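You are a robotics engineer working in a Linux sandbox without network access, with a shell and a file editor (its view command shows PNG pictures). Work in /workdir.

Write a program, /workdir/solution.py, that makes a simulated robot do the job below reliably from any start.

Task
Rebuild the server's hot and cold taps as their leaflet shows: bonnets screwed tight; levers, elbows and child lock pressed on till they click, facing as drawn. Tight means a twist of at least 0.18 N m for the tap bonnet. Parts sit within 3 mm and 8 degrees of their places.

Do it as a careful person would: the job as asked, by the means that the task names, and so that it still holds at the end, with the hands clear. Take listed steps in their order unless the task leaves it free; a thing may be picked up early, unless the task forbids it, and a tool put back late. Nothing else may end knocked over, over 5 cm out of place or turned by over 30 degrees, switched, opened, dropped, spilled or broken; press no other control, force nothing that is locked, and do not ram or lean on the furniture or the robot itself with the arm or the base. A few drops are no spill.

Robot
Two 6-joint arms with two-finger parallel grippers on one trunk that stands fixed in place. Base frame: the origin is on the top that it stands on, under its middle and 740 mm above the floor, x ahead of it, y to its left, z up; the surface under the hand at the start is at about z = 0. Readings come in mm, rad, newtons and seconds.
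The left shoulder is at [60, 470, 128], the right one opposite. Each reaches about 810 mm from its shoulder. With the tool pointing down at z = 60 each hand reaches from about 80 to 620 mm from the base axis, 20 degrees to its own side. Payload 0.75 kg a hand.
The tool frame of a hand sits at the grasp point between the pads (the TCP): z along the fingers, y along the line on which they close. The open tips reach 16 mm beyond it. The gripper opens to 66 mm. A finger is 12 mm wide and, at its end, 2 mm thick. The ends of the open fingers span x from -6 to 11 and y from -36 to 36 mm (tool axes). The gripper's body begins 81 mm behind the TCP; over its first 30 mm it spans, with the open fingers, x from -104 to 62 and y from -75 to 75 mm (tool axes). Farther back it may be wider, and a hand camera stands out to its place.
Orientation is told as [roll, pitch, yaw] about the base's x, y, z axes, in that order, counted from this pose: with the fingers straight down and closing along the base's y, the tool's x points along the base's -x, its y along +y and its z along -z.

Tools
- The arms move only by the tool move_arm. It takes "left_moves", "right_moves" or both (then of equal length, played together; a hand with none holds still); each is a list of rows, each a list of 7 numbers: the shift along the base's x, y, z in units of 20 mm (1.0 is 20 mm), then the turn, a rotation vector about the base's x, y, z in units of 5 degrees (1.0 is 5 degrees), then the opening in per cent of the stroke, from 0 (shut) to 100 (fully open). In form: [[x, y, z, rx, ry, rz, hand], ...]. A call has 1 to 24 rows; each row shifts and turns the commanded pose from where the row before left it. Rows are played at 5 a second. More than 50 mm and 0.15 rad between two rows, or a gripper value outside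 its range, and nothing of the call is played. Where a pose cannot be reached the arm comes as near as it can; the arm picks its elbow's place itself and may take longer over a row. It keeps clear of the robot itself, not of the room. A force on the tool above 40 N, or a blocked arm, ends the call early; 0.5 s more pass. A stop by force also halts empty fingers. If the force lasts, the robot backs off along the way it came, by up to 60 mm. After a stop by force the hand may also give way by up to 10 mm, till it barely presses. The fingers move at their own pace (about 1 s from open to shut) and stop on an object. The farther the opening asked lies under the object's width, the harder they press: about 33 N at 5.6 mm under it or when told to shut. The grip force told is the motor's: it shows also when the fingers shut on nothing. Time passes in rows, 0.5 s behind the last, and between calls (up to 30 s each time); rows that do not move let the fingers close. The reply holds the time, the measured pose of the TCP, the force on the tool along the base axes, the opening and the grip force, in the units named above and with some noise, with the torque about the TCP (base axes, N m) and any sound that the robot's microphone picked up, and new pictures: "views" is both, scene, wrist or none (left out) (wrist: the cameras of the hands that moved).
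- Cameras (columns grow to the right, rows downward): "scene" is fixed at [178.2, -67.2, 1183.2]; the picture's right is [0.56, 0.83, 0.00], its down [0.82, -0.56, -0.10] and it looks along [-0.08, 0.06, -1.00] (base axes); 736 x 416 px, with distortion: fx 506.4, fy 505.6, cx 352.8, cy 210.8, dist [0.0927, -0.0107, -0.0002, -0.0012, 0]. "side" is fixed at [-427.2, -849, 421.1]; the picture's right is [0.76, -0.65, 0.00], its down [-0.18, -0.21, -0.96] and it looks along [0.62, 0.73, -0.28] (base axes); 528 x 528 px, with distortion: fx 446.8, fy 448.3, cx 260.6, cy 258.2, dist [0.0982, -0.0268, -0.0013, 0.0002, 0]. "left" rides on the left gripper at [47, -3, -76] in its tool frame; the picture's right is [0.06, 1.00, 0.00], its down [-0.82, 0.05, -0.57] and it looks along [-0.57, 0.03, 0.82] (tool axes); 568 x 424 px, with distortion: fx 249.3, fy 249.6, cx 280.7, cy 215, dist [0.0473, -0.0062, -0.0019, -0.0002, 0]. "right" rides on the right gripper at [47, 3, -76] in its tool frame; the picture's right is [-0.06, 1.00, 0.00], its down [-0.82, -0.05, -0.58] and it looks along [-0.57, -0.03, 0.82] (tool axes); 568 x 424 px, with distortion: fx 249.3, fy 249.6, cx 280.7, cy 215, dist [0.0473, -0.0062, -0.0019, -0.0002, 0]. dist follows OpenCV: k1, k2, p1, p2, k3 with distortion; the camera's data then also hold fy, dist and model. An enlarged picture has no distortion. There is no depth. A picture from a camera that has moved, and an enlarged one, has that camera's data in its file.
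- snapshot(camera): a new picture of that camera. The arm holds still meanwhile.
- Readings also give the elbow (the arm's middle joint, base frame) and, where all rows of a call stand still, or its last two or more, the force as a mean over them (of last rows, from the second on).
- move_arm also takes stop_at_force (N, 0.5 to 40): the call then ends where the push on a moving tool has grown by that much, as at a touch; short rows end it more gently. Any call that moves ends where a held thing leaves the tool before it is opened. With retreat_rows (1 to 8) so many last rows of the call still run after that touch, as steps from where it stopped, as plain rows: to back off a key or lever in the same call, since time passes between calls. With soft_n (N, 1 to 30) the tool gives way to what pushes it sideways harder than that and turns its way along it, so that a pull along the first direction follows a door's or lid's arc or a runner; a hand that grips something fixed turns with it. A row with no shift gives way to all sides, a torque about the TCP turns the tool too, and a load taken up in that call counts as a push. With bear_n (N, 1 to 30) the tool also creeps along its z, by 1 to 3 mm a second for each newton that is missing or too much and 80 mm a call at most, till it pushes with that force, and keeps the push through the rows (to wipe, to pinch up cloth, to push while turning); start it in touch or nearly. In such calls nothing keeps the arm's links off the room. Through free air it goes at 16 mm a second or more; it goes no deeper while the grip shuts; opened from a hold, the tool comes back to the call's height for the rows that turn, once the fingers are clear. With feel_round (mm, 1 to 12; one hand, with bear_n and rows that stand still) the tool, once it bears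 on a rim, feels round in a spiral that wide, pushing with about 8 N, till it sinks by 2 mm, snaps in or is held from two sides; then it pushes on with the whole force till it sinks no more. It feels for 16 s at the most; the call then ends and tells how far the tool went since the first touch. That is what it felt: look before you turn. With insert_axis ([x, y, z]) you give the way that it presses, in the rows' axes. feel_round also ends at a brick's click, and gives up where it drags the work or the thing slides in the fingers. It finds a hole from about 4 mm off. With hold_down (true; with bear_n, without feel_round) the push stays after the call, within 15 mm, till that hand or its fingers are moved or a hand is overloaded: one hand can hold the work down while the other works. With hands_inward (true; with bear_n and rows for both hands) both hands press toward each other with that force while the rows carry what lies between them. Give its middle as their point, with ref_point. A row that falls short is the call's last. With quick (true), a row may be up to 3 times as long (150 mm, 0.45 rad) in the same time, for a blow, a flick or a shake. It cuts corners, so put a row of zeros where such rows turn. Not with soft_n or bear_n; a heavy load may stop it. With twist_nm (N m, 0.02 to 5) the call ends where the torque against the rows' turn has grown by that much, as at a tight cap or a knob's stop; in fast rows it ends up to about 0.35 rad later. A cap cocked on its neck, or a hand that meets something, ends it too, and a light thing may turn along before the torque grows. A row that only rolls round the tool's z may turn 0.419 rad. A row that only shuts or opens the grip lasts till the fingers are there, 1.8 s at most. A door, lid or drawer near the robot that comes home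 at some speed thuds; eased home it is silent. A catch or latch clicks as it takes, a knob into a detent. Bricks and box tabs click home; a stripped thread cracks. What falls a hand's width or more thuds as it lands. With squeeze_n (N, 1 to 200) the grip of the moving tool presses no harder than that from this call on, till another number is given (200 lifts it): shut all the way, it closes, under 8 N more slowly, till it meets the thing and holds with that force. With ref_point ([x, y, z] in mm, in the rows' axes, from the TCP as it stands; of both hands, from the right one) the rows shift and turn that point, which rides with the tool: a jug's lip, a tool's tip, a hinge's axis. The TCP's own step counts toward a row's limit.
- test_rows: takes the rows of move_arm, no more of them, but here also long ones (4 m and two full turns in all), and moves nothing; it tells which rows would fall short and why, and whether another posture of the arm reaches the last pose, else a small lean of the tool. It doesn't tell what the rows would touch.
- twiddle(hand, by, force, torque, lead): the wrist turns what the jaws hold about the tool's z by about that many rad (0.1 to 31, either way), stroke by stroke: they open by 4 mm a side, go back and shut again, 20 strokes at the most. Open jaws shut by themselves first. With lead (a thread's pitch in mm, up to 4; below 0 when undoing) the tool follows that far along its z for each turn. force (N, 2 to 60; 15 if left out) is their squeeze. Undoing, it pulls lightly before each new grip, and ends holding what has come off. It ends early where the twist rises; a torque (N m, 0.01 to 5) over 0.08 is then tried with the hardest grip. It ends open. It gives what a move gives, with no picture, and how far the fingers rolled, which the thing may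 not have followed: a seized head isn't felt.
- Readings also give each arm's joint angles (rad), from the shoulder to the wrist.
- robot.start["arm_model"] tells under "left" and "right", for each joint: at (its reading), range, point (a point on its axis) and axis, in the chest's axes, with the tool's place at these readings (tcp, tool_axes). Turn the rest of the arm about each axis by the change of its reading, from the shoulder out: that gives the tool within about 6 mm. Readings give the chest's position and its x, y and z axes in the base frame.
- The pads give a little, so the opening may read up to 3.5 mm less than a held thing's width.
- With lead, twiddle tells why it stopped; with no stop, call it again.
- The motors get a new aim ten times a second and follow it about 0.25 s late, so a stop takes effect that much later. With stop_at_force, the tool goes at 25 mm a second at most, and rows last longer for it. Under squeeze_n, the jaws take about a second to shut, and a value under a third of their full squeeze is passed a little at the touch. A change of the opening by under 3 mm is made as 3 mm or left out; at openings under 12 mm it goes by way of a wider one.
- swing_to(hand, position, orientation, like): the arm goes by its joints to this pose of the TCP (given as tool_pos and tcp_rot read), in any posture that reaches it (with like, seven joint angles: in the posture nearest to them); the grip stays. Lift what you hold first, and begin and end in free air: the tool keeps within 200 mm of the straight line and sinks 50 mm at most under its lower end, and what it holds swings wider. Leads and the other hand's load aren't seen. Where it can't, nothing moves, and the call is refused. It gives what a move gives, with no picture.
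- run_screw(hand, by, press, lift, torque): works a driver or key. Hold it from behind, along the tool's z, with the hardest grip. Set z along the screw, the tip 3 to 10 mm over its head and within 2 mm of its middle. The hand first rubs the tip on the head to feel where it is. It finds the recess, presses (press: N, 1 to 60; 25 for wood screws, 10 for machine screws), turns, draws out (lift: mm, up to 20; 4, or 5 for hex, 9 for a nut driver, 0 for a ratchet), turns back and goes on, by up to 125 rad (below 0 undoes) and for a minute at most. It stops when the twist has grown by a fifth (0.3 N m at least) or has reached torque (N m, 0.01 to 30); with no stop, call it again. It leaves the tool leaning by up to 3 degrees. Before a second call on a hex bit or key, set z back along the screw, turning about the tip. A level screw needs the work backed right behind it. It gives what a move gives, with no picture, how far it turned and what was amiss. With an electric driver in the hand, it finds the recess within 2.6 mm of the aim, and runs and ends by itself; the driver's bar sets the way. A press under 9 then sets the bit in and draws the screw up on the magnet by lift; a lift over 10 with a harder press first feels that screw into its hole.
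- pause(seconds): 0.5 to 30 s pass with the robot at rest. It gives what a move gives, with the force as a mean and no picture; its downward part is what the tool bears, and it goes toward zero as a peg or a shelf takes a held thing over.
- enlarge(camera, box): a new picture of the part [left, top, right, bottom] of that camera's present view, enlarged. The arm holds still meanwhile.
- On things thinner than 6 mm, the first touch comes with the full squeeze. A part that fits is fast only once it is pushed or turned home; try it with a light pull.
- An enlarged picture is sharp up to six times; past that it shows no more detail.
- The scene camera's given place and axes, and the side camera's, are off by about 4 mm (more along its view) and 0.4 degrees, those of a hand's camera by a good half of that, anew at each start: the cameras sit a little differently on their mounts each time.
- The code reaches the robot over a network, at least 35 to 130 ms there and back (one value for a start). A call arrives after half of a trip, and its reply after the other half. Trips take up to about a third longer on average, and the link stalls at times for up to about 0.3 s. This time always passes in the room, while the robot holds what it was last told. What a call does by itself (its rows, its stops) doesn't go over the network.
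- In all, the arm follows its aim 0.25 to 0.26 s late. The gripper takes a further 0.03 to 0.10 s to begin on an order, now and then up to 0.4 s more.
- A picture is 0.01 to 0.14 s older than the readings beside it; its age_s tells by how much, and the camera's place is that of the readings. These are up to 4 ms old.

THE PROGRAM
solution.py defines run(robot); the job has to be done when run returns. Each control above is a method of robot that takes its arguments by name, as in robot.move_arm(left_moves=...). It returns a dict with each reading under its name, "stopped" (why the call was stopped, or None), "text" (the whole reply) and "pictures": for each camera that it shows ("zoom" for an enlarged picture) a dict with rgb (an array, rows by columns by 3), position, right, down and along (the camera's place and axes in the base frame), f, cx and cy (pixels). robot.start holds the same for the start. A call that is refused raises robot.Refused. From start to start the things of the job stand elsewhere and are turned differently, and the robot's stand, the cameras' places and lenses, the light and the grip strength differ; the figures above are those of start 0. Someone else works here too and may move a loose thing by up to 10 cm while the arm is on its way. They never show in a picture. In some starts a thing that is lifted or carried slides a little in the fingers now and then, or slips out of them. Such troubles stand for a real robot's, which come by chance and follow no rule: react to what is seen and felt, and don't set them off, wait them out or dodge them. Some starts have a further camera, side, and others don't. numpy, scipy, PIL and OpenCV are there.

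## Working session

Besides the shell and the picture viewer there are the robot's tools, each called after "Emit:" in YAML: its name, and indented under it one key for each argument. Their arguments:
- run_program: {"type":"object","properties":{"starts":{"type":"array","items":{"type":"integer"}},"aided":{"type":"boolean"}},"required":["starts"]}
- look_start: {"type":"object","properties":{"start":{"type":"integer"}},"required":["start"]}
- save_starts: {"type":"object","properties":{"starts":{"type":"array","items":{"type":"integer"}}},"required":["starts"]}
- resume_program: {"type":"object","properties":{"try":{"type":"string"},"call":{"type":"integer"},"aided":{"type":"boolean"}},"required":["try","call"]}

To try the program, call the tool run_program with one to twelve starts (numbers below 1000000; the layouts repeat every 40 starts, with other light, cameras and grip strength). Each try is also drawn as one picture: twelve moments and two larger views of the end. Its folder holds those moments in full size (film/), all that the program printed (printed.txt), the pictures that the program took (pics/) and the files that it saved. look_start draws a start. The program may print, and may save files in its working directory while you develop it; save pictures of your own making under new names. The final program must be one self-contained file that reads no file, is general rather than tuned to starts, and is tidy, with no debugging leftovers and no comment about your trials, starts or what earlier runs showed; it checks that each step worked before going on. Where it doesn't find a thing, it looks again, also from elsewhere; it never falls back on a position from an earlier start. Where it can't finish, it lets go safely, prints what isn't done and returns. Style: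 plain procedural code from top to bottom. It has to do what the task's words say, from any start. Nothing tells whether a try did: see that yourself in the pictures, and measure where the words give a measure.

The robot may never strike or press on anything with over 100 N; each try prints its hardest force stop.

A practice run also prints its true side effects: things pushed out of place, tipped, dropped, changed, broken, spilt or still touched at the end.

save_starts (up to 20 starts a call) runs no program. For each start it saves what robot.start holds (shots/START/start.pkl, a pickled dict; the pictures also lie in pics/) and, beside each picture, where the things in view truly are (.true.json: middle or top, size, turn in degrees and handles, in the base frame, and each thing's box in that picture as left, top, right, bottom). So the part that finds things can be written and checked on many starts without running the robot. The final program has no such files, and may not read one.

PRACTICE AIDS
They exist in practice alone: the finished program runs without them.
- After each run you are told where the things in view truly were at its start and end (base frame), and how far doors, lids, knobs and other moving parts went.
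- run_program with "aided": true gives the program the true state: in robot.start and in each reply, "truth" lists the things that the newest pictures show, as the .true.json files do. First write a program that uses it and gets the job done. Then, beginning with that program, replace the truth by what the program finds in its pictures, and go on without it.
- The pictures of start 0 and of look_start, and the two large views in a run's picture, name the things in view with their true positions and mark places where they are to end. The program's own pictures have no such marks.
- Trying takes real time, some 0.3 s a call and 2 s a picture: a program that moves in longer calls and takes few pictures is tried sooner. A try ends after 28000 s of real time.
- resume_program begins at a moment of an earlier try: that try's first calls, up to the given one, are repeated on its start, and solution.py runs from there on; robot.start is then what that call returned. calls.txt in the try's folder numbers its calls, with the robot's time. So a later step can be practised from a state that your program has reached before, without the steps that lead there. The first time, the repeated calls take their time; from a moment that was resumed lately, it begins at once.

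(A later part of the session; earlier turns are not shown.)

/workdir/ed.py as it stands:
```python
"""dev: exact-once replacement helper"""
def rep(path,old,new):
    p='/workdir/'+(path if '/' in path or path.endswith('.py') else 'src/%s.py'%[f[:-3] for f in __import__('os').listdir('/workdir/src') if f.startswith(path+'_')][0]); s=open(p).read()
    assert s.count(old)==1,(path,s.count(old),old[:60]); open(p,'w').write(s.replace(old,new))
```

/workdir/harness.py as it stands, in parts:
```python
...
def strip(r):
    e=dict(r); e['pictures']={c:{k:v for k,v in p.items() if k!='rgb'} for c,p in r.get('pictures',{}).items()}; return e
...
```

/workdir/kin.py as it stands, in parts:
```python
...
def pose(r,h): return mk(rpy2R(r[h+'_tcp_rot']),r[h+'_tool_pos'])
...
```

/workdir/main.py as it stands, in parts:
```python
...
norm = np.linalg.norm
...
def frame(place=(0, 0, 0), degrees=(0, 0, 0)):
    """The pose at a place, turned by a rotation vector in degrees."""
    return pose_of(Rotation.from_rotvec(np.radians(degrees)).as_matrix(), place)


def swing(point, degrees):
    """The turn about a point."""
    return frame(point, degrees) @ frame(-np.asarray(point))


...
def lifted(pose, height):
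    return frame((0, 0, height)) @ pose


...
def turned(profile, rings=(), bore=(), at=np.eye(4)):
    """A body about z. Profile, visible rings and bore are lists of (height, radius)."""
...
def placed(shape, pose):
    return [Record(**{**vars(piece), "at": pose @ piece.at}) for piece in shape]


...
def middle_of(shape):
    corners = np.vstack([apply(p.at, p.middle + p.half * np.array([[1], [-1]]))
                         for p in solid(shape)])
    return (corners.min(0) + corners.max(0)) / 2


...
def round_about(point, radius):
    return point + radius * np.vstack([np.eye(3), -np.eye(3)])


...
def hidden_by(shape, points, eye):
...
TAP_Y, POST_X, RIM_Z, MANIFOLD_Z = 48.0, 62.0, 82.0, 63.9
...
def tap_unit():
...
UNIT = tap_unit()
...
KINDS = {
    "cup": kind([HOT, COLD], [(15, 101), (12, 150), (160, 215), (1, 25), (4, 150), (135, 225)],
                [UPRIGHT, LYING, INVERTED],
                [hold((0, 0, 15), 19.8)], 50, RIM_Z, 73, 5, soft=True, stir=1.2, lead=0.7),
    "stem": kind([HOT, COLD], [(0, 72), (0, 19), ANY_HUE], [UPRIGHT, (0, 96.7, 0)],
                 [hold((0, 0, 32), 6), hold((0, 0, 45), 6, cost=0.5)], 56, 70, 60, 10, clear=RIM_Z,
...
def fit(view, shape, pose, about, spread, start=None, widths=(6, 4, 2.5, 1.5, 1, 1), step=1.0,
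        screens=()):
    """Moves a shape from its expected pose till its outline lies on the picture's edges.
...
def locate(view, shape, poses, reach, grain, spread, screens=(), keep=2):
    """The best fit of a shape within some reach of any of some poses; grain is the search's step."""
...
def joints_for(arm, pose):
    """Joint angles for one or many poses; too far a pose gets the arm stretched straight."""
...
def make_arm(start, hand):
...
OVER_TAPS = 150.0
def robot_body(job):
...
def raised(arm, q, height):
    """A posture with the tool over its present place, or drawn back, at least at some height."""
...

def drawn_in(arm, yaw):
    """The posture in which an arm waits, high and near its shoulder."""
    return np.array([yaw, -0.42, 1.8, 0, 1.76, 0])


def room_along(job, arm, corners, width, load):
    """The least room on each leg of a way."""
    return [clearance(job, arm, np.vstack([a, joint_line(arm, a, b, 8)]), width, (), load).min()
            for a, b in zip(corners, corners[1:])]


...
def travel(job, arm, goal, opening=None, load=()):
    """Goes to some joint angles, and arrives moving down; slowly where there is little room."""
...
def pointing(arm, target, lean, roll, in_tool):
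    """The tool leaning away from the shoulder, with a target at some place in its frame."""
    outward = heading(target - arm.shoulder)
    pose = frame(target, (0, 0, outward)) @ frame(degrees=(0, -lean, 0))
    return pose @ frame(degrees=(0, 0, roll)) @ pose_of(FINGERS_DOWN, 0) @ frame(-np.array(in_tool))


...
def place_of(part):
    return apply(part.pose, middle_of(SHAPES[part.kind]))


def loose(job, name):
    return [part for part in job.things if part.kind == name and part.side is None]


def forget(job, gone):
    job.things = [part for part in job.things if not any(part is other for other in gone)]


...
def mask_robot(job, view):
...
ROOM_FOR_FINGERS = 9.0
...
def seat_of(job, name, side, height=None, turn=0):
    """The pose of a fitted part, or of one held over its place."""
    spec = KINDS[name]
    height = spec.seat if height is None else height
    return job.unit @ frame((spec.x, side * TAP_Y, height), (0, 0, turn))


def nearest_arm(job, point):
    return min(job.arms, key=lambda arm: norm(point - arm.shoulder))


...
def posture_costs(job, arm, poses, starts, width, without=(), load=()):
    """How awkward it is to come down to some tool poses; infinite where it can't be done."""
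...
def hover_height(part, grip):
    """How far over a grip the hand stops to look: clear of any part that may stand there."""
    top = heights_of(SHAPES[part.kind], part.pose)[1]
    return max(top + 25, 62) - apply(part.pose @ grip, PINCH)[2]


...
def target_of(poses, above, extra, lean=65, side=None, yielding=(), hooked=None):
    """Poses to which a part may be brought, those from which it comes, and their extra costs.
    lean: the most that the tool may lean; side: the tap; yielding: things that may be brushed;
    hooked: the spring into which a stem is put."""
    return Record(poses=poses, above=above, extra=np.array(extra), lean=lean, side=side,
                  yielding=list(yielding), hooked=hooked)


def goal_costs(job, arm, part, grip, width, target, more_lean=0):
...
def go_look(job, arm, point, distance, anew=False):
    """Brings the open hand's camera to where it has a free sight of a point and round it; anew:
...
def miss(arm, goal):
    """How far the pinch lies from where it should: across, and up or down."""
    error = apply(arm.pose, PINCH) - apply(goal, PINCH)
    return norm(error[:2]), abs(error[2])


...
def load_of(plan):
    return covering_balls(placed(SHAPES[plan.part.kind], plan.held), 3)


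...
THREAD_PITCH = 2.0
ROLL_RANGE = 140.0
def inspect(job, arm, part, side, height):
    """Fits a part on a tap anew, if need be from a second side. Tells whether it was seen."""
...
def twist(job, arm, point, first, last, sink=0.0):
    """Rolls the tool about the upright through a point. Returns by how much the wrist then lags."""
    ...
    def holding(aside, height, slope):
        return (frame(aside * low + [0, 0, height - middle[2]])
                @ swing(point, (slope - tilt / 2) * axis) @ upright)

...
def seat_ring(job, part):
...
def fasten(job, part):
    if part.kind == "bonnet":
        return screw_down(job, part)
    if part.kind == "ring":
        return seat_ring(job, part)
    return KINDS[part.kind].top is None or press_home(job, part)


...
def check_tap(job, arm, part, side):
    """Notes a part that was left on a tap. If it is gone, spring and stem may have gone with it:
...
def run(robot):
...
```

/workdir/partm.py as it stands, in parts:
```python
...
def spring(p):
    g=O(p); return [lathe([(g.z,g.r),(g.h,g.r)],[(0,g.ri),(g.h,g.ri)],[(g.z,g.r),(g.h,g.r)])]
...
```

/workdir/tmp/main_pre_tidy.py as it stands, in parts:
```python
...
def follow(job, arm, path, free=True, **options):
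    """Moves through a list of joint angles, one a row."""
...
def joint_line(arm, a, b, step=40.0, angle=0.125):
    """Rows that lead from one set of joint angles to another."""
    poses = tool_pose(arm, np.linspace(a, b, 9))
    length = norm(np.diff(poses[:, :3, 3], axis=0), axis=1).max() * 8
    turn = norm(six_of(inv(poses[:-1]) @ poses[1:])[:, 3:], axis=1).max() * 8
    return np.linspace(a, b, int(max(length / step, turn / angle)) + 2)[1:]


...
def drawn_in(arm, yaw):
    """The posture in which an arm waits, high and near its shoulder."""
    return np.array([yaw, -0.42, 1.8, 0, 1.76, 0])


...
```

```bash
cd /workdir && cat > tmp/e.py <<'E'
from ed import rep
rep('b','''    "ring": [turned([(0.5, 18.4), (4.6, 18.4)], [(0.5, 18.4), (4.6, 18.4), (4.5, 14.05), (0.5, 14.05)],
                    [(0, 14.05)])],''','''    "ring": [turned([(0.5, 18.4), (4.6, 18.4)],
                    [(0.5, 18.4), (4.6, 18.4), (4.5, 14.05), (0.5, 14.05)], [(0, 14.05)])],''')
rep('b','''[(8, 8.5), (18, 8.5), (18, 3.5)], (), frame((-48, 0, 0)))],''','''[(8, 8.5), (18, 8.5), (18, 3.5)], (),
                     frame((-48, 0, 0)))],''')
rep('b','''    return Record(sides=sides, colour=np.reshape(colour, (-1, 3, 2)), rests=rests, holds=holds, seat=seat,
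                  mouth=mouth,''','''    return Record(sides=sides, colour=np.reshape(colour, (-1, 3, 2)), rests=rests, holds=holds,
                  seat=seat, mouth=mouth,''')
rep('b','''clear=108, opens=3, stir=0,
                 cant=''','''clear=108, opens=3,
                 stir=0, cant=''')
rep('c','''"""The best fit of a shape within some reach of any of some poses; grain is the search's step."""''','''"""The best fit of a shape within some reach of any of some poses, sought at some grain."""''')
rep('e','''"""A posture drawn back along the fingers, where that clears the way up past a lever's handle."""''','''"""A posture drawn back along the fingers, where that clears the way up past a handle."""''')
rep('e','''    rooms = [min(room_along(job, arm, [q, out, raised(arm, out, OVER_TAPS)], width, load) + [7]) - i / 4
             for i, out in enumerate(outs)]
    return outs[np.argmax(rooms)]''','''    rooms = [min(room_along(job, arm, [q, out, raised(arm, out, OVER_TAPS)], width, load))
             for out in outs]
    return outs[np.argmax(np.minimum(rooms, 7) - np.arange(len(outs)) / 4)]''')
rep('e','''    for height, inward in [(0, 0), (110, 0), (150, 0), (190, 0), (250, 0), (330, 0), (190, 1), (330, 1)]:
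        height = max(height, lowest)
        up, down = ([q, raised(arm, q, min(height, OVER_TAPS)), raised(arm, q, height)] for q in ends)''','''    direct = [(height, False) for height in (0, 110, 150, 190, 250, 330)]
    for height, inward in direct + [(190, True), (330, True)]:
        height = max(height, lowest)
        up, down = ([q, raised(arm, q, min(height, OVER_TAPS)), raised(arm, q, height)]
                    for q in ends)''')
rep('f','''            q = joints_for(arm, np.array([pointing(arm, middle, lean + more, roll, (15, 0, distance))
                                          for more in range(0, 40, 5)]))''','''            poses = [pointing(arm, middle, lean + more, roll, (15, 0, distance))
                     for more in range(0, 40, 5)]
            q = joints_for(arm, np.array(poses))''')
rep('g','''        wave = cv2.GaussianBlur(np.dstack([light * np.cos(phase), light * np.sin(phase)]), (0, 0), 7)
        stripes.append(norm(wave, axis=2) *''','''        wave = np.dstack([light * np.cos(phase), light * np.sin(phase)])
        stripes.append(norm(cv2.GaussianBlur(wave, (0, 0), 7), axis=2) *''')
rep('h','''            costs = posture_costs(job, arm, poses, lifted(poses, hover_height(part, options[0].grip)),
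                                  way.width + ROOM_FOR_FINGERS, [part])''','''            above = lifted(poses, hover_height(part, options[0].grip))
            costs = posture_costs(job, arm, poses, above, way.width + ROOM_FOR_FINGERS, [part])''')
rep('h','''    screens, around = placed(UNIT, job.unit) + robot_body(job), round_about(point, radius)[[0, 1, 3, 4]]
''','''    screens = placed(UNIT, job.unit) + robot_body(job)
    around = round_about(point, radius)[[0, 1, 3, 4]]
''')
rep('h','''    poses = target.poses @ grip
    if target.hooked:''','''    poses, above = target.poses @ grip, target.above @ grip
    if target.hooked:''')
rep('h','''poses, target.above @ grip, width, [part, target.hooked], load)''','''poses, above, width, [part, target.hooked], load)''')
rep('h','''poses, target.above @ grip, width + KINDS''','''poses, above, width + KINDS''')
rep('h','''    return target_of(poses, lifted(poses, spec.clear + 14 - spec.let_go),
                     np.where(spec.round | (turns == 0), 0, 1.5 + np.abs(turns) / 90), spec.lean, side,
''','''    extra = np.where(spec.round | (turns == 0), 0, 1.5 + np.abs(turns) / 90)
    return target_of(poses, lifted(poses, spec.clear + 14 - spec.let_go), extra, spec.lean, side,
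''')
rep('h','''"""Whether a spring stands under a tap, or so near the unit that the fingers hardly get at it."""''','''"""Whether a spring stands under a tap, or so near the unit that the fingers hardly fit."""''')
rep('h','''    for tilt, way in [(0, 0)] + [(t, w) for t in (12, 24, 34) for w in np.radians(range(0, 360, 30))]:
        slanted = frame(spring.pose[:3, 3] + [0, 0, 12], tilt * np.array([np.cos(way), np.sin(way), 0]))
        poses += [slanted @ frame((0, 0, tilt / 10 - 6), (0, 0, turn)) for turn in range(0, 360, 30)]
''','''    for tilt, axis in [(0, np.zeros(3)), *product((12, 24, 34), level_ways(30))]:
        slanted = frame(spring.pose[:3, 3] + [0, 0, 12], tilt * axis)
        poses += [slanted @ frame((0, 0, tilt / 10 - 6), (0, 0, turn))
                  for turn in range(0, 360, 30)]
''')
rep('a','''def angle_between(a, b):''','''def level_ways(step):
    """Level unit vectors all round, some degrees apart."""
    angles = np.radians(range(0, 360, step))
    return np.c_[np.cos(angles), np.sin(angles), 0 * angles]


def angle_between(a, b):''')
rep('j','''        other = locate(view, shape, poses, reach, 0.6, np.maximum(part.spread, (0, 0, 2.5, 1, 1, 0)),
                       screens, keep=4)''','''        spread = np.maximum(part.spread, (0, 0, 2.5, 1, 1, 0))
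        other = locate(view, shape, poses, reach, 0.6, spread, screens, keep=4)''')
rep('j','''    found = fit(view, shape, arm.pose @ plan.held, about, (1, 0.3, 1.5, 1.5, 3, spin), None, widths, 0.6)
''','''    narrow, wide = (1, 0.3, 1.5, 1.5, 3, spin), (2, 0.6, 2.5, 2, 5, spin + 0.5)
    found = fit(view, shape, arm.pose @ plan.held, about, narrow, None, widths, 0.6)
''')
rep('j','''about, (2, 0.6, 2.5, 2, 5, spin + 0.5), None''','''about, wide, None''')
rep('j','''    done = travel(job, arm, joints_for(arm, lifted(plan.start, hover)), way.width + ROOM_FOR_FINGERS)
''','''    above = joints_for(arm, lifted(plan.start, hover))
    done = travel(job, arm, above, way.width + ROOM_FOR_FINGERS)
''')
rep('j','''        if norm(miss(arm, above)) < 10 or travel(job, arm, joints_for(arm, above), load=load_of(plan)):
''','''        there = norm(miss(arm, above)) < 10
        if there or travel(job, arm, joints_for(arm, above), load=load_of(plan)):
''')
rep('j','''    arm, angles = plan.arm, np.radians(range(0, 360, 10))
    shifts = np.vstack([far * np.c_[np.cos(angles), np.sin(angles), 0 * angles] for far in (25, 40, 55)])
''','''    arm, shifts = plan.arm, np.vstack([far * level_ways(10) for far in (25, 40, 55)])
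''')
rep('k','''    point, finds = seat_of(job, part.kind, side, max(KINDS[part.kind].seat + 10, 78))[:3, 3], []
    for anew in (False, True):
        if max([found.quality for found in finds], default=0) < 0.6 and go_look(job, arm, point, 65, anew):
''','''    point, finds = seat_of(job, part.kind, side, max(KINDS[part.kind].seat + 10, 78))[:3, 3], []
    for anew in (False, True):
        if all(found.quality < 0.6 for found in finds) and go_look(job, arm, point, 65, anew):
''')
rep('k','''        top, tilts, reach = (spec.mouth, (10, 25, 40, 60), 9) if part.kind != "ring" else (82, (14, 27, 38), 5)
        poses = [seat_of(job, part.kind, side, top - down, turn)
                 @ swing(middle_of(shape), tilt * np.array([np.cos(a), np.sin(a), 0]))
                 for down in (0, 6) for tilt in tilts for a in np.radians(range(0, 360, 30))]
''','''        top, tilts, reach = ((RIM_Z, (14, 27, 38), 5) if part.kind == "ring"
                             else (spec.mouth, (10, 25, 40, 60), 9))
        poses = [seat_of(job, part.kind, side, top - down, turn)
                 @ swing(middle_of(shape), tilt * axis)
                 for down in (0, 6) for tilt in tilts for axis in level_ways(30)]
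''')
rep('k','''            twist(job, arm, point, ROLL_RANGE, ROLL_RANGE - free_turn, free_turn / 360 * THREAD_PITCH)
''','''            sink = free_turn / 360 * THREAD_PITCH
            twist(job, arm, point, ROLL_RANGE, ROLL_RANGE - free_turn, sink)
''')
rep('k','''"""Pushes a ring that sticks on the tap's neck down to its seat, with a finger on either side."""''','''"""Pushes a ring that sticks on the tap's neck down to its seat, a finger on either side."""''')
rep('k','''    stages = [arm.pose, holding(-0.3, RIM_Z + 0.8, 9), holding(-0.6, RIM_Z - 2.5, 0), holding(0, 73, 0)]
''','''    stages = [arm.pose, holding(-0.3, RIM_Z + 0.8, 9), holding(-0.6, RIM_Z - 2.5, 0),
              holding(0, 73, 0)]
''')
rep('k','''"""Turns a part as drawn and presses it till it clicks, or else has borne every push on its seat."""''','''"""Turns a part as drawn and presses it till it clicks, or has borne every push on its seat."""''')
rep('k','''        if not inspect(job, arm, part, part.side, spec.seat + 1 - part.clicked) and not part.clicked:
''','''        seen = inspect(job, arm, part, part.side, spec.seat + 1 - part.clicked)
        if not (seen or part.clicked):
''')
rep('l','''"""Looks how a part has come to lie on a tap: in its place or perched. Tells whether it is there."""''','''"""Looks whether a part lies on a tap, and notes how: in its place or perched."""''')
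rep('l','''    forget(job, [other for other in loose(job, part.kind) if norm(place_of(other) - place_of(part)) < 20])
''','''    forget(job, [other for other in loose(job, part.kind)
                 if norm(place_of(other) - place_of(part)) < 20])
''')
rep('l','''        placed_part = next((p for p in job.things if p.kind == name and p.side and not p.fast), None)
''','''        part = next((p for p in job.things if p.kind == name and p.side and not p.fast), None)
''')
rep('l','''        if placed_part:
            placed_part.fast = fasten(job, placed_part)
            if not placed_part.fast:
                setbacks[name] += 1
                forget(job, [placed_part])
                check_tap(job, nearest_arm(job, place_of(placed_part)), placed_part, placed_part.side)
''','''        if part:
            part.fast = fasten(job, part)
            if not part.fast:
                setbacks[name] += 1
                forget(job, [part])
                check_tap(job, nearest_arm(job, place_of(part)), part, part.side)
''')
E
./py tmp/e.py && cat > build.py <<'E'
import glob,sys
def build(out='/workdir/main.py'):
    open(out,'w').write('\n\n\n'.join(open(f).read().strip('\n') for f in sorted(glob.glob('/workdir/src/[a-z]_*.py')))+'\n')
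if __name__=='__main__': build(*sys.argv[1:])
E
python build.py && awk 'length>100 {print FNR": "$0}' main.py; python - <<'E'
import ast,re
s=open('/workdir/main.py').read(); t=ast.parse(s)
defs=[n.name for n in t.body if isinstance(n,ast.FunctionDef)]+[x.id for n in t.body if isinstance(n,ast.Assign) for tg in n.targets for x in ast.walk(tg) if isinstance(x,ast.Name)]
names=[n.id for n in ast.walk(t) if isinstance(n,ast.Name) and isinstance(n.ctx,ast.Load)]
print('unused',[d for d in defs if d not in names]); print('dups',[d for d in set(defs) if defs.count(d)>1])
print('4+ newlines',len(re.findall(r'\n\n\n\n',s)))
print('nodoc',[n.name for n in t.body if isinstance(n,ast.FunctionDef) and not ast.get_docstring(n) and n.end_lineno-n.lineno>7])
# unused locals
for f in t.body:
    if isinstance(f,ast.FunctionDef):
        st={n.id for n in ast.walk(f) if isinstance(n,ast.Name) and isinstance(n.ctx,ast.Store)}|{a.arg for a in f.args.args}
        ld={n.id for n in ast.walk(f) if isinstance(n,ast.Name) and isinstance(n.ctx,ast.Load)}
        if st-ld-{'_'}: print(f.name,st-ld-{'_'})
E
```

```text
unused ['run']
dups []
4+ newlines 0
nodoc ['hidden_by', 'tap_unit', 'make_arm', 'mask_robot', 'goal_costs', 'seat_ring', 'run']
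drawn_in {'arm'}
```

```bash
cd /workdir && sed -i 's/drawn_in(arm, /drawn_in(/g' src/*.py && cat > tmp/e.py <<'E'
from ed import rep
rep('a','''def hidden_by(shape, points, eye):
''','''def hidden_by(shape, points, eye):
    """Which of some points a shape hides from an eye."""
''')
rep('b','''def tap_unit():
''','''def tap_unit():
    """Manifold and plate; then for each tap its body, post, pipe, label and screws."""
''')
rep('d','''def make_arm(start, hand):
''','''def make_arm(start, hand):
    """offsets: the readings' errors; mount: the camera's pose in the tool frame; order: the pose
    last ordered; lag: how far the joints have lately stayed behind their orders."""
''')
rep('g','''def mask_robot(job, view):
''','''def mask_robot(job, view):
    """Ignores the robot's body and arms."""
''')
rep('h','''def goal_costs(job, arm, part, grip, width, target, more_lean=0):
''','''def goal_costs(job, arm, part, grip, width, target, more_lean=0):
    """How awkward each of a target's poses is for a part that is held in some grip."""
''')
rep('k','''def seat_ring(job, part):
''','''def seat_ring(job, part):
    """Works a ring down its tap's neck. Tells whether it lies on its seat."""
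''')
rep('k','''def fasten(job, part):
''','''def fasten(job, part):
    """Does what a part on its tap still needs. Tells whether it is home."""
''')
rep('l','''def run(robot):
''','''def run(robot):
    """Does the job, tells what isn't done, and takes the hands away."""
''')
E
./py tmp/e.py && python build.py && grep -n "drawn_in" main.py && awk 'length>100 {print FNR": "$0}' main.py; ./py -c "import main" ; cat solution.py
```

```text
873:def drawn_in(yaw):
903:        corners = up + [drawn_in(q[0]) for q in ends if inward] + down[::-1]
929:    goal = drawn_in(0.3 * arm.side)
1564:            travel(job, arm, drawn_in(-0.8 * arm.side))
2324:        drawn, parked = drawn_in(arm.q[0]), drawn_in(0.3 * arm.side)
import sys; sys.path.insert(0,'/workdir')
import devrun
def run(robot): devrun.run(robot,None,None)
```

```bash
cd /workdir && cat > tmp/e.py <<'E'
from ed import rep
rep('l','''        drawn, parked = drawn_in(arm.q[0]), drawn_in(0.3 * arm.side)
        follow(job, arm, np.vstack([joint_line(arm, arm.q, drawn), joint_line(arm, drawn, parked)]))''','''        high, parked = drawn_in(arm.q[0]), drawn_in(0.3 * arm.side)
        follow(job, arm, np.vstack([joint_line(arm, arm.q, high), joint_line(arm, high, parked)]))''')
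E
./py tmp/e.py && python build.py && ./py -c "import main"
```

```text
(no output)
```

Emit:
run_program:
  starts: [1036,1028,1038,1041,1043,1044,1045,1048,1049,1050,1051,1053]
  aided: true

```text
start 1036: the program ran to its end; ended at 1706 s after 1049 calls; force stops 0; side effects: none; picture: runs/055_start1036/film.png
truly, at the start (base frame, mm): valve cup middle [274.0, 206.0, 10.0], turned 77.0 degrees; valve stem middle [431.0, 317.0, 26.0], turned -19.0 degrees; valve spring middle [157.0, 365.0, 8.0], turned 152.0 degrees; sealing ring middle [353.0, 298.0, 21.0], turned -83.0 degrees; valve cup middle [448.0, 52.0, 10.0], turned 144.0 degrees; valve stem middle [418.0, -111.0, 26.0], turned 177.0 degrees; valve spring middle [189.0, -281.0, 8.0], turned 96.0 degrees; sealing ring middle [311.0, -259.0, 21.0], turned -89.0 degrees; tap bonnet middle [333.0, 384.0, 12.0], turned -69.0 degrees; red tap lever middle [442.0, -26.0, 13.0], turned 57.0 degrees; inlet elbow middle [45.0, 270.0, 8.0], turned 174.0 degrees; tap bonnet middle [219.0, 111.0, 12.0], turned 149.0 degrees; blue tap lever middle [436.0, 112.0, 10.0], turned -127.0 degrees; inlet elbow middle [60.0, -151.0, 8.0], turned 176.0 degrees; child lock button middle [313.0, -364.0, 7.0], turned 81.0 degrees; tap parts block middle [310.0, -211.0, 10.0], turned -89.0 degrees
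truly, at the end (base frame, mm): valve cup middle [292.0, -8.0, 60.0], turned 65.0 degrees; valve stem middle [291.0, 88.0, 82.0], turned -59.0 degrees; valve spring middle [291.0, 89.0, 81.0], turned 136.0 degrees; sealing ring middle [292.0, 89.0, 69.0], turned -100.0 degrees; valve cup middle [292.0, 88.0, 60.0], turned 133.0 degrees; valve stem middle [292.0, -8.0, 82.0], turned -167.0 degrees; valve spring middle [292.0, -7.0, 81.0], turned 109.0 degrees; sealing ring middle [292.0, -7.0, 69.0], turned -74.0 degrees; tap bonnet middle [292.0, -8.0, 83.0], turned -137.0 degrees; red tap lever middle [271.0, 88.0, 108.0], turned -89.0 degrees; inlet elbow middle [364.0, 88.0, 78.0], turned -89.0 degrees; tap bonnet middle [292.0, 88.0, 83.0], turned 129.0 degrees; blue tap lever middle [272.0, -7.0, 104.0], turned -92.0 degrees; inlet elbow middle [364.0, -8.0, 78.0], turned -90.0 degrees; child lock button middle [292.0, 88.0, 121.0], turned 132.0 degrees; tap parts block middle [358.0, 251.0, 10.0], turned -83.0 degrees
Both taps are rebuilt.

start 1028: the program ran to its end; ended at 1590 s after 1029 calls; force stops 1, the hardest at 40 N; side effects: none; picture: runs/055_start1028/film.png
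truly, at the start (base frame, mm): valve cup middle [317.0, 204.0, 10.0], turned -70.0 degrees; valve stem middle [203.0, 165.0, 26.0], turned -93.0 degrees; valve spring middle [420.0, 321.0, 8.0], turned 113.0 degrees; sealing ring middle [389.0, 238.0, 21.0], turned -60.0 degrees; valve cup middle [195.0, -166.0, 10.0], turned 20.0 degrees; valve stem middle [472.0, -37.0, 26.0], turned 105.0 degrees; valve spring middle [154.0, -86.0, 8.0], turned 129.0 degrees; sealing ring middle [349.0, -344.0, 21.0], turned -109.0 degrees; tap bonnet middle [255.0, 196.0, 12.0], turned 58.0 degrees; red tap lever middle [213.0, -320.0, 13.0], turned 45.0 degrees; inlet elbow middle [171.0, -7.0, 8.0], turned 71.0 degrees; tap bonnet middle [122.0, -258.0, 12.0], turned -170.0 degrees; blue tap lever middle [263.0, -15.0, 10.0], turned -46.0 degrees; inlet elbow middle [498.0, -258.0, 8.0], turned 49.0 degrees; child lock button middle [302.0, -439.0, 7.0], turned 134.0 degrees; tap parts block middle [413.0, 197.0, 10.0], turned -60.0 degrees
truly, at the end (base frame, mm): valve cup middle [342.0, -12.0, 60.0], turned -70.0 degrees; valve stem middle [342.0, -12.0, 82.0], turned -97.0 degrees; valve spring middle [341.0, -11.0, 81.0], turned 86.0 degrees; sealing ring middle [342.0, -12.0, 69.0], turned -43.0 degrees; valve cup middle [342.0, -108.0, 60.0], turned 21.0 degrees; valve stem middle [342.0, -108.0, 82.0], turned 104.0 degrees; valve spring middle [341.0, -109.0, 81.0], turned 96.0 degrees; sealing ring middle [342.0, -107.0, 69.0], turned -62.0 degrees; tap bonnet middle [342.0, -12.0, 83.0], turned 57.0 degrees; red tap lever middle [322.0, -11.0, 108.0], turned -92.0 degrees; inlet elbow middle [414.0, -12.0, 78.0], turned -89.0 degrees; tap bonnet middle [342.0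, -108.0, 83.0], turned 145.0 degrees; blue tap lever middle [321.0, -108.0, 104.0], turned -90.0 degrees; inlet elbow middle [414.0, -109.0, 78.0], turned -93.0 degrees; child lock button middle [342.0, -12.0, 121.0], turned 177.0 degrees; tap parts block middle [365.0, -298.0, 10.0], turned -109.0 degrees
Both taps are rebuilt.

start 1038: the program ran to its end; ended at 1377 s after 947 calls; force stops 0; side effects: none; picture: runs/055_start1038/film.png
truly, at the start (base frame, mm): valve cup middle [503.0, 333.0, 10.0], turned -112.0 degrees; valve stem middle [503.0, -127.0, 26.0], turned 47.0 degrees; valve spring middle [384.0, 328.0, 8.0], turned -60.0 degrees; sealing ring middle [406.0, 259.0, 21.0], turned -98.0 degrees; valve cup middle [445.0, -154.0, 10.0], turned -7.0 degrees; valve stem middle [292.0, -241.0, 26.0], turned -10.0 degrees; valve spring middle [229.0, -360.0, 8.0], turned -137.0 degrees; sealing ring middle [360.0, -332.0, 21.0], turned -116.0 degrees; tap bonnet middle [511.0, 44.0, 12.0], turned -113.0 degrees; red tap lever middle [117.0, -187.0, 13.0], turned -77.0 degrees; inlet elbow middle [304.0, 296.0, 8.0], turned 111.0 degrees; tap bonnet middle [249.0, 79.0, 12.0], turned 134.0 degrees; blue tap lever middle [188.0, 181.0, 10.0], turned -166.0 degrees; inlet elbow middle [205.0, 4.0, 8.0], turned 83.0 degrees; child lock button middle [467.0, -327.0, 7.0], turned 18.0 degrees; tap parts block middle [399.0, 212.0, 10.0], turned -98.0 degrees
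truly, at the end (base frame, mm): valve stem middle [342.0, 38.0, 82.0], turned 61.0 degrees; sealing ring middle [341.0, 38.0, 69.0], turned -119.0 degrees; valve cup middle [342.0, -58.0, 60.0], turned 14.0 degrees; valve stem middle [341.0, -58.0, 82.0], turned 7.0 degrees; valve spring middle [340.0, -58.0, 81.0], turned -119.0 degrees; sealing ring middle [342.0, -57.0, 69.0], turned -75.0 degrees; tap bonnet middle [342.0, 38.0, 83.0], turned -129.0 degrees; red tap lever middle [322.0, 38.0, 108.0], turned -91.0 degrees; inlet elbow middle [414.0, 38.0, 78.0], turned -90.0 degrees; tap bonnet middle [342.0, -58.0, 83.0], turned 119.0 degrees; blue tap lever middle [322.0, -57.0, 104.0], turned -92.0 degrees; inlet elbow middle [414.0, -58.0, 78.0], turned -90.0 degrees; child lock button middle [342.0, 38.0, 121.0], turned 62.0 degrees; tap parts block middle [382.0, -288.0, 10.0], turned -116.0 degrees; tap parts block middle [399.0, 212.0, 10.0], turned -98.0 degrees
Both taps are rebuilt.

start 1041: the program ran to its end; ended at 1429 s after 940 calls; force stops 0; side effects: none; picture: runs/055_start1041/film.png
truly, at the start (base frame, mm): valve cup middle [84.0, 4.0, 10.0], turned -63.0 degrees; valve stem middle [80.0, 223.0, 26.0], turned 177.0 degrees; valve spring middle [272.0, 344.0, 8.0], turned -104.0 degrees; sealing ring middle [313.0, 256.0, 21.0], turned -113.0 degrees; valve cup middle [60.0, -257.0, 10.0], turned 123.0 degrees; valve stem middle [155.0, -33.0, 26.0], turned -91.0 degrees; valve spring middle [390.0, 34.0, 8.0], turned -84.0 degrees; sealing ring middle [314.0, -270.0, 21.0], turned -86.0 degrees; tap bonnet middle [101.0, -141.0, 12.0], turned -90.0 degrees; red tap lever middle [233.0, -227.0, 13.0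], turned -35.0 degrees; inlet elbow middle [403.0, 186.0, 8.0], turned -8.0 degrees; tap bonnet middle [384.0, -244.0, 12.0], turned 160.0 degrees; blue tap lever middle [135.0, 173.0, 10.0], turned -129.0 degrees; inlet elbow middle [120.0, -295.0, 8.0], turned 172.0 degrees; child lock button middle [191.0, -377.0, 7.0], turned 14.0 degrees; tap leaflet middle [546.0, -7.0, 133.0], turned -91.0 degrees
truly, at the end (base frame, mm): valve cup middle [242.0, -58.0, 60.0], turned -40.0 degrees; valve stem middle [242.0, 38.0, 82.0], turned -157.0 degrees; valve spring middle [241.0, -58.0, 81.0], turned -148.0 degrees; sealing ring middle [242.0, 38.0, 69.0], turned -116.0 degrees; valve cup middle [242.0, 38.0, 60.0], turned 101.0 degrees; valve stem middle [242.0, -58.0, 82.0], turned -126.0 degrees; valve spring middle [241.0, 38.0, 81.0], turned -95.0 degrees; sealing ring middle [242.0, -58.0, 69.0], turned -42.0 degrees; tap bonnet middle [242.0, 38.0, 83.0], turned -164.0 degrees; red tap lever middle [222.0, 39.0, 108.0], turned -92.0 degrees; inlet elbow middle [314.0, 38.0, 78.0], turned -90.0 degrees; tap bonnet middle [242.0, -58.0, 83.0], turned -163.0 degrees; blue tap lever middle [221.0, -58.0, 104.0], turned -90.0 degrees; inlet elbow middle [314.0, -58.0, 78.0], turned -88.0 degrees; child lock button middle [242.0, 38.0, 121.0], turned 58.0 degrees; tap parts block middle [311.0, -222.0, 10.0], turned -86.0 degrees
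Both taps are rebuilt.

start 1043: the program ran to its end; ended at 1653 s after 1068 calls; force stops 0; side effects: none; picture: runs/055_start1043/film.png
truly, at the start (base frame, mm): valve cup middle [86.0, 312.0, 10.0], turned 78.0 degrees; valve stem middle [387.0, -87.0, 26.0], turned 92.0 degrees; valve spring middle [78.0, 120.0, 8.0], turned 3.0 degrees; sealing ring middle [386.0, 354.0, 21.0], turned -97.0 degrees; valve cup middle [218.0, -123.0, 10.0], turned 130.0 degrees; valve stem middle [237.0, -182.0, 26.0], turned -75.0 degrees; valve spring middle [431.0, 10.0, 8.0], turned -178.0 degrees; sealing ring middle [356.0, -236.0, 21.0], turned -95.0 degrees; tap bonnet middle [184.0, -55.0, 12.0], turned -10.0 degrees; red tap lever middle [444.0, -102.0, 13.0], turned 20.0 degrees; inlet elbow middle [160.0, 315.0, 8.0], turned -19.0 degrees; tap bonnet middle [170.0, 10.0, 12.0], turned -131.0 degrees; blue tap lever middle [254.0, 212.0, 10.0], turned -122.0 degrees; inlet elbow middle [181.0, -202.0, 8.0], turned 64.0 degrees; child lock button middle [463.0, -211.0, 7.0], turned 153.0 degrees; tap parts block middle [360.0, -188.0, 10.0], turned -95.0 degrees
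truly, at the end (base frame, mm): valve cup middle [292.0, 88.0, 60.0], turned 97.0 degrees; valve stem middle [292.0, 88.0, 82.0], turned 104.0 degrees; valve spring middle [292.0, 89.0, 81.0], turned 32.0 degrees; sealing ring middle [292.0, 89.0, 69.0], turned -79.0 degrees; valve cup middle [292.0, -8.0, 60.0], turned 121.0 degrees; valve stem middle [292.0, -8.0, 82.0], turned -65.0 degrees; valve spring middle [292.0, -9.0, 81.0], turned 173.0 degrees; sealing ring middle [292.0, -9.0, 69.0], turned -30.0 degrees; tap bonnet middle [292.0, 88.0, 83.0], turned -9.0 degrees; red tap lever middle [272.0, 87.0, 108.0], turned -88.0 degrees; inlet elbow middle [364.0, 88.0, 78.0], turned -90.0 degrees; tap bonnet middle [292.0, -8.0, 83.0], turned -160.0 degrees; blue tap lever middle [271.0, -8.0, 104.0], turned -90.0 degrees; inlet elbow middle [364.0, -8.0, 78.0], turned -91.0 degrees; child lock button middle [292.0, 88.0, 121.0], turned -177.0 degrees; tap parts block middle [380.0, 306.0, 10.0], turned -97.0 degrees
Both taps are rebuilt.

start 1044: the program ran to its end; ended at 756 s after 403 calls; force stops 0; side effects: none; picture: runs/055_start1044/film.png
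truly, at the start (base frame, mm): valve cup middle [261.0, 472.0, 10.0], turned 94.0 degrees; valve stem middle [305.0, -2.0, 30.0], turned 51.0 degrees; valve spring middle [388.0, 302.0, 8.0], turned 78.0 degrees; sealing ring middle [317.0, 389.0, 21.0], turned -84.0 degrees; valve cup middle [381.0, 97.0, 10.0], turned -81.0 degrees; valve stem middle [196.0, -155.0, 26.0], turned 70.0 degrees; valve spring middle [132.0, 126.0, 8.0], turned 4.0 degrees; sealing ring middle [267.0, -215.0, 21.0], turned -115.0 degrees; tap bonnet middle [115.0, 198.0, 12.0], turned 4.0 degrees; red tap lever middle [184.0, -54.0, 13.0], turned 78.0 degrees; inlet elbow middle [89.0, 94.0, 8.0], turned 177.0 degrees; tap bonnet middle [137.0, -288.0, 12.0], turned -3.0 degrees; blue tap lever middle [375.0, 155.0, 10.0], turned 84.0 degrees; inlet elbow middle [60.0, -156.0, 8.0], turned 38.0 degrees; child lock button middle [102.0, -82.0, 7.0], turned 135.0 degrees; tap parts block middle [322.0, 341.0, 10.0], turned -84.0 degrees
truly, at the end (base frame, mm): valve cup middle [242.0, 42.0, 60.0], turned 33.0 degrees; valve stem middle [305.0, -2.0, 30.0], turned 51.0 degrees; valve spring middle [388.0, 302.0, 8.0], turned 78.0 degrees; sealing ring middle [317.0, 389.0, 21.0], turned -84.0 degrees; valve cup middle [242.0, 138.0, 60.0], turned -94.0 degrees; valve stem middle [242.0, 42.0, 82.0], turned 83.0 degrees; valve spring middle [132.0, 126.0, 8.0], turned 4.0 degrees; sealing ring middle [267.0, -215.0, 21.0], turned -115.0 degrees; tap bonnet middle [115.0, 198.0, 12.0], turned 4.0 degrees; red tap lever middle [184.0, -54.0, 13.0], turned 78.0 degrees; inlet elbow middle [89.0, 94.0, 8.0], turned 177.0 degrees; tap bonnet middle [137.0, -288.0, 12.0], turned -3.0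 degrees; blue tap lever middle [375.0, 155.0, 10.0], turned 84.0 degrees; inlet elbow middle [60.0, -156.0, 8.0], turned 38.0 degrees; child lock button middle [102.0, -82.0, 7.0], turned 135.0 degrees; tap parts block middle [322.0, 341.0, 10.0], turned -84.0 degrees
^^^^
RuntimeError: dev: search too long

start 1045: the program ran to its end; ended at 1355 s after 907 calls; force stops 0; side effects: none; picture: runs/055_start1045/film.png
truly, at the start (base frame, mm): valve cup middle [148.0, 176.0, 10.0], turned -145.0 degrees; valve stem middle [322.0, 75.0, 30.0], turned 115.0 degrees; valve spring middle [90.0, 285.0, 8.0], turned -24.0 degrees; sealing ring middle [303.0, 292.0, 21.0], turned -74.0 degrees; valve cup middle [293.0, -393.0, 10.0], turned 130.0 degrees; valve stem middle [514.0, -319.0, 26.0], turned 155.0 degrees; valve spring middle [331.0, 137.0, 8.0], turned 43.0 degrees; sealing ring middle [312.0, -335.0, 21.0], turned -88.0 degrees; tap bonnet middle [431.0, -75.0, 12.0], turned 164.0 degrees; red tap lever middle [74.0, -172.0, 13.0], turned 37.0 degrees; inlet elbow middle [462.0, 145.0, 8.0], turned 61.0 degrees; tap bonnet middle [151.0, -34.0, 12.0], turned 113.0 degrees; blue tap lever middle [189.0, 108.0, 10.0], turned -141.0 degrees; inlet elbow middle [443.0, -302.0, 8.0], turned 69.0 degrees; child lock button middle [164.0, 36.0, 7.0], turned -87.0 degrees; tap parts block middle [310.0, -287.0, 10.0], turned -88.0 degrees
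truly, at the end (base frame, mm): valve cup middle [292.0, 39.0, 60.0], turned -128.0 degrees; valve stem middle [292.0, 38.0, 82.0], turned 78.0 degrees; valve spring middle [292.0, 38.0, 81.0], turned 9.0 degrees; sealing ring middle [292.0, 38.0, 69.0], turned -91.0 degrees; valve cup middle [292.0, -58.0, 60.0], turned 173.0 degrees; valve stem middle [292.0, -59.0, 82.0], turned -169.0 degrees; valve spring middle [292.0, -58.0, 81.0], turned 24.0 degrees; sealing ring middle [291.0, -57.0, 69.0], turned -58.0 degrees; tap bonnet middle [292.0, -58.0, 83.0], turned 157.0 degrees; red tap lever middle [272.0, 38.0, 108.0], turned -91.0 degrees; inlet elbow middle [364.0, 38.0, 78.0], turned -90.0 degrees; tap bonnet middle [292.0, 38.0, 83.0], turned 116.0 degrees; blue tap lever middle [271.0, -58.0, 104.0], turned -91.0 degrees; inlet elbow middle [364.0, -58.0, 78.0], turned -91.0 degrees; child lock button middle [292.0, 38.0, 121.0], turned -93.0 degrees; tap parts block middle [310.0, -287.0, 10.0], turned -88.0 degrees
Both taps are rebuilt.

start 1048: the program ran to its end; ended at 1388 s after 941 calls; force stops 0; side effects: none; picture: runs/055_start1048/film.png
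truly, at the start (base frame, mm): valve cup middle [219.0, -21.0, 10.0], turned 167.0 degrees; valve stem middle [92.0, -54.0, 26.0], turned -141.0 degrees; valve spring middle [464.0, 233.0, 8.0], turned 21.0 degrees; sealing ring middle [379.0, 208.0, 21.0], turned -101.0 degrees; valve cup middle [283.0, -382.0, 10.0], turned 32.0 degrees; valve stem middle [454.0, -84.0, 26.0], turned 143.0 degrees; valve spring middle [278.0, -206.0, 8.0], turned 99.0 degrees; sealing ring middle [404.0, -352.0, 21.0], turned -105.0 degrees; tap bonnet middle [222.0, -144.0, 12.0], turned -131.0 degrees; red tap lever middle [154.0, -346.0, 13.0], turned 60.0 degrees; inlet elbow middle [137.0, 99.0, 8.0], turned 63.0 degrees; tap bonnet middle [206.0, -266.0, 12.0], turned -165.0 degrees; blue tap lever middle [315.0, 350.0, 10.0], turned -35.0 degrees; inlet elbow middle [114.0, -197.0, 8.0], turned -114.0 degrees; child lock button middle [117.0, -7.0, 7.0], turned -63.0 degrees; tap parts block middle [370.0, 161.0, 10.0], turned -101.0 degrees
truly, at the end (base frame, mm): valve cup middle [292.0, -12.0, 60.0], turned -169.0 degrees; valve stem middle [292.0, -108.0, 82.0], turned 171.0 degrees; valve spring middle [291.0, -12.0, 81.0], turned 9.0 degrees; sealing ring middle [292.0, -12.0, 69.0], turned -105.0 degrees; valve cup middle [292.0, -108.0, 60.0], turned 84.0 degrees; valve stem middle [292.0, -12.0, 82.0], turned 164.0 degrees; valve spring middle [293.0, -107.0, 81.0], turned 106.0 degrees; sealing ring middle [291.0, -108.0, 69.0], turned -66.0 degrees; tap bonnet middle [292.0, -108.0, 83.0], turned -132.0 degrees; red tap lever middle [272.0, -13.0, 108.0], turned -88.0 degrees; inlet elbow middle [364.0, -108.0, 78.0], turned -90.0 degrees; tap bonnet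 middle [292.0, -12.0, 83.0], turned -165.0 degrees; blue tap lever middle [271.0, -108.0, 104.0], turned -90.0 degrees; inlet elbow middle [364.0, -12.0, 78.0], turned -90.0 degrees; child lock button middle [292.0, -12.0, 121.0], turned -51.0 degrees; tap parts block middle [416.0, -305.0, 10.0], turned -105.0 degrees
Both taps are rebuilt.

start 1049: the program ran to its end; ended at 1354 s after 865 calls; force stops 0; side effects: none; picture: runs/055_start1049/film.png
truly, at the start (base frame, mm): valve cup middle [74.0, 343.0, 10.0], turned -105.0 degrees; valve stem middle [352.0, 198.0, 26.0], turned 107.0 degrees; valve spring middle [315.0, 52.0, 8.0], turned 88.0 degrees; sealing ring middle [270.0, 299.0, 21.0], turned -104.0 degrees; valve cup middle [179.0, 167.0, 10.0], turned 150.0 degrees; valve stem middle [66.0, 37.0, 26.0], turned 77.0 degrees; valve spring middle [117.0, -240.0, 8.0], turned -131.0 degrees; sealing ring middle [237.0, -278.0, 21.0], turned -69.0 degrees; tap bonnet middle [57.0, 94.0, 12.0], turned 60.0 degrees; red tap lever middle [385.0, -284.0, 13.0], turned 12.0 degrees; inlet elbow middle [163.0, 267.0, 8.0], turned 165.0 degrees; tap bonnet middle [-11.0, -215.0, 12.0], turned 111.0 degrees; blue tap lever middle [339.0, 135.0, 10.0], turned 166.0 degrees; inlet elbow middle [66.0, -193.0, 8.0], turned 57.0 degrees; child lock button middle [124.0, 97.0, 7.0], turned 146.0 degrees; tap leaflet middle [485.0, -9.0, 133.0], turned -87.0 degrees
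truly, at the end (base frame, mm): valve cup middle [192.0, 38.0, 60.0], turned -100.0 degrees; valve stem middle [193.0, 38.0, 82.0], turned 80.0 degrees; valve spring middle [194.0, 37.0, 81.0], turned 21.0 degrees; sealing ring middle [193.0, 38.0, 69.0], turned -121.0 degrees; valve cup middle [192.0, -58.0, 60.0], turned 151.0 degrees; valve stem middle [192.0, -58.0, 82.0], turned 91.0 degrees; valve spring middle [192.0, -59.0, 81.0], turned -127.0 degrees; sealing ring middle [192.0, -58.0, 69.0], turned -45.0 degrees; tap bonnet middle [192.0, 38.0, 83.0], turned 71.0 degrees; red tap lever middle [172.0, 38.0, 108.0], turned -90.0 degrees; inlet elbow middle [264.0, 38.0, 78.0], turned -89.0 degrees; tap bonnet middle [192.0, -58.0, 83.0], turned 65.0 degrees; blue tap lever middle [171.0, -58.0, 104.0], turned -91.0 degrees; inlet elbow middle [264.0, -58.0, 78.0], turned -90.0 degrees; child lock button middle [192.0, 38.0, 121.0], turned 156.0 degrees; tap parts block middle [259.0, 253.0, 10.0], turned -104.0 degrees
Both taps are rebuilt.

start 1050: the program ran to its end; ended at 1493 s after 976 calls; force stops 0; side effects: none; picture: runs/055_start1050/film.png
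truly, at the start (base frame, mm): valve cup middle [449.0, -41.0, 10.0], turned 28.0 degrees; valve stem middle [412.0, 205.0, 26.0], turned -106.0 degrees; valve spring middle [290.0, 11.0, 12.0], turned 97.0 degrees; sealing ring middle [313.0, 255.0, 21.0], turned -94.0 degrees; valve cup middle [213.0, -24.0, 10.0], turned -90.0 degrees; valve stem middle [418.0, 51.0, 26.0], turned 81.0 degrees; valve spring middle [113.0, -324.0, 8.0], turned 80.0 degrees; sealing ring middle [409.0, -275.0, 21.0], turned -111.0 degrees; tap bonnet middle [189.0, 79.0, 12.0], turned -119.0 degrees; red tap lever middle [283.0, -268.0, 13.0], turned 49.0 degrees; inlet elbow middle [428.0, 133.0, 8.0], turned 168.0 degrees; tap bonnet middle [217.0, -440.0, 12.0], turned 104.0 degrees; blue tap lever middle [414.0, 366.0, 10.0], turned -171.0 degrees; inlet elbow middle [51.0, -149.0, 8.0], turned -12.0 degrees; child lock button middle [329.0, -438.0, 7.0], turned 167.0 degrees; tap parts block middle [310.0, 207.0, 10.0], turned -94.0 degrees
truly, at the end (base frame, mm): valve cup middle [292.0, -108.0, 60.0], turned 41.0 degrees; valve stem middle [292.0, -108.0, 82.0], turned -148.0 degrees; sealing ring middle [292.0, -12.0, 69.0], turned -110.0 degrees; valve cup middle [292.0, -11.0, 60.0], turned -90.0 degrees; valve stem middle [292.0, -11.0, 82.0], turned 73.0 degrees; valve spring middle [292.0, -107.0, 81.0], turned 66.0 degrees; sealing ring middle [291.0, -108.0, 69.0], turned -81.0 degrees; tap bonnet middle [292.0, -12.0, 83.0], turned -105.0 degrees; red tap lever middle [271.0, -12.0, 108.0], turned -91.0 degrees; inlet elbow middle [364.0, -108.0, 78.0], turned -89.0 degrees; tap bonnet middle [292.0, -108.0, 83.0], turned 150.0 degrees; blue tap lever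 middle [271.0, -109.0, 104.0], turned -88.0 degrees; inlet elbow middle [364.0, -12.0, 78.0], turned -90.0 degrees; child lock button middle [292.0, -12.0, 121.0], turned -133.0 degrees; hanging peg middle [373.0, 847.0, 46.0], turned -90.0 degrees; hanging peg middle [417.0, 847.0, 46.0], turned -90.0 degrees
Both taps are rebuilt.

start 1051: the program ran to its end; ended at 1474 s after 957 calls; force stops 1, the hardest at 40 N; side effects: none; picture: runs/055_start1051/film.png
truly, at the start (base frame, mm): valve cup middle [251.0, -49.0, 10.0], turned 152.0 degrees; valve stem middle [235.0, -10.0, 26.0], turned -164.0 degrees; valve spring middle [257.0, -117.0, 8.0], turned 34.0 degrees; sealing ring middle [412.0, 206.0, 21.0], turned -71.0 degrees; valve cup middle [43.0, -303.0, 10.0], turned -55.0 degrees; valve stem middle [317.0, -346.0, 26.0], turned -66.0 degrees; valve spring middle [389.0, -207.0, 8.0], turned 79.0 degrees; sealing ring middle [418.0, -393.0, 21.0], turned -89.0 degrees; tap bonnet middle [330.0, 162.0, 12.0], turned -32.0 degrees; red tap lever middle [132.0, -264.0, 13.0], turned -63.0 degrees; inlet elbow middle [231.0, 37.0, 8.0], turned -124.0 degrees; tap bonnet middle [285.0, -418.0, 12.0], turned 150.0 degrees; blue tap lever middle [498.0, -37.0, 10.0], turned 125.0 degrees; inlet elbow middle [138.0, -121.0, 8.0], turned -112.0 degrees; child lock button middle [341.0, -288.0, 7.0], turned 0.0 degrees; tap parts block middle [427.0, 160.0, 10.0], turned -71.0 degrees
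truly, at the end (base frame, mm): valve cup middle [342.0, -12.0, 60.0], turned 121.0 degrees; valve stem middle [341.0, -108.0, 82.0], turned 158.0 degrees; valve spring middle [342.0, -13.0, 81.0], turned 22.0 degrees; sealing ring middle [342.0, -11.0, 69.0], turned -36.0 degrees; valve cup middle [342.0, -108.0, 60.0], turned -104.0 degrees; valve stem middle [341.0, -12.0, 82.0], turned -37.0 degrees; valve spring middle [342.0, -107.0, 81.0], turned 114.0 degrees; sealing ring middle [341.0, -108.0, 69.0], turned -43.0 degrees; tap bonnet middle [342.0, -12.0, 83.0], turned -62.0 degrees; red tap lever middle [322.0, -12.0, 108.0], turned -89.0 degrees; inlet elbow middle [414.0, -12.0, 78.0], turned -92.0 degrees; tap bonnet middle [342.0, -108.0, 83.0], turned 166.0 degrees; blue tap lever middle [321.0, -108.0, 104.0], turned -91.0 degrees; inlet elbow middle [414.0, -108.0, 78.0], turned -90.0 degrees; child lock button middle [342.0, -12.0, 122.0], turned 29.0 degrees; tap parts block middle [417.0, -345.0, 10.0], turned -89.0 degrees
Both taps are rebuilt.

start 1053: the program ran to its end; ended at 1467 s after 933 calls; force stops 0; side effects: none; picture: runs/055_start1053/film.png
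truly, at the start (base frame, mm): valve cup middle [298.0, 333.0, 10.0], turned -26.0 degrees; valve stem middle [414.0, 180.0, 26.0], turned -5.0 degrees; valve spring middle [241.0, 2.0, 8.0], turned -177.0 degrees; sealing ring middle [331.0, 229.0, 21.0], turned -104.0 degrees; valve cup middle [211.0, -472.0, 10.0], turned 89.0 degrees; valve stem middle [420.0, -52.0, 26.0], turned -5.0 degrees; valve spring middle [229.0, -424.0, 8.0], turned -140.0 degrees; sealing ring middle [442.0, -359.0, 21.0], turned -97.0 degrees; tap bonnet middle [87.0, 169.0, 12.0], turned -26.0 degrees; red tap lever middle [145.0, -124.0, 13.0], turned -5.0 degrees; inlet elbow middle [168.0, -2.0, 8.0], turned 164.0 degrees; tap bonnet middle [450.0, -143.0, 12.0], turned 94.0 degrees; blue tap lever middle [475.0, 88.0, 10.0], turned -6.0 degrees; inlet elbow middle [110.0, -238.0, 8.0], turned -169.0 degrees; child lock button middle [202.0, -55.0, 7.0], turned -3.0 degrees; tap parts block middle [320.0, 183.0, 10.0], turned -104.0 degrees
truly, at the end (base frame, mm): valve cup middle [292.0, -12.0, 60.0], turned -60.0 degrees; valve stem middle [292.0, -11.0, 82.0], turned -15.0 degrees; valve spring middle [293.0, -10.0, 81.0], turned 72.0 degrees; sealing ring middle [292.0, -11.0, 69.0], turned -104.0 degrees; valve cup middle [292.0, -108.0, 60.0], turned 152.0 degrees; valve stem middle [292.0, -108.0, 82.0], turned 10.0 degrees; sealing ring middle [292.0, -108.0, 69.0], turned -44.0 degrees; tap bonnet middle [292.0, -12.0, 83.0], turned -79.0 degrees; red tap lever middle [271.0, -12.0, 108.0], turned -90.0 degrees; inlet elbow middle [364.0, -12.0, 78.0], turned -89.0 degrees; tap bonnet middle [292.0, -108.0, 83.0], turned 110.0 degrees; blue tap lever middle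 [271.0, -108.0, 104.0], turned -91.0 degrees; inlet elbow middle [364.0, -108.0, 78.0], turned -89.0 degrees; child lock button middle [292.0, -12.0, 121.0], turned 12.0 degrees; tap parts block middle [448.0, -311.0, 10.0], turned -97.0 degrees
Both taps are rebuilt.
```

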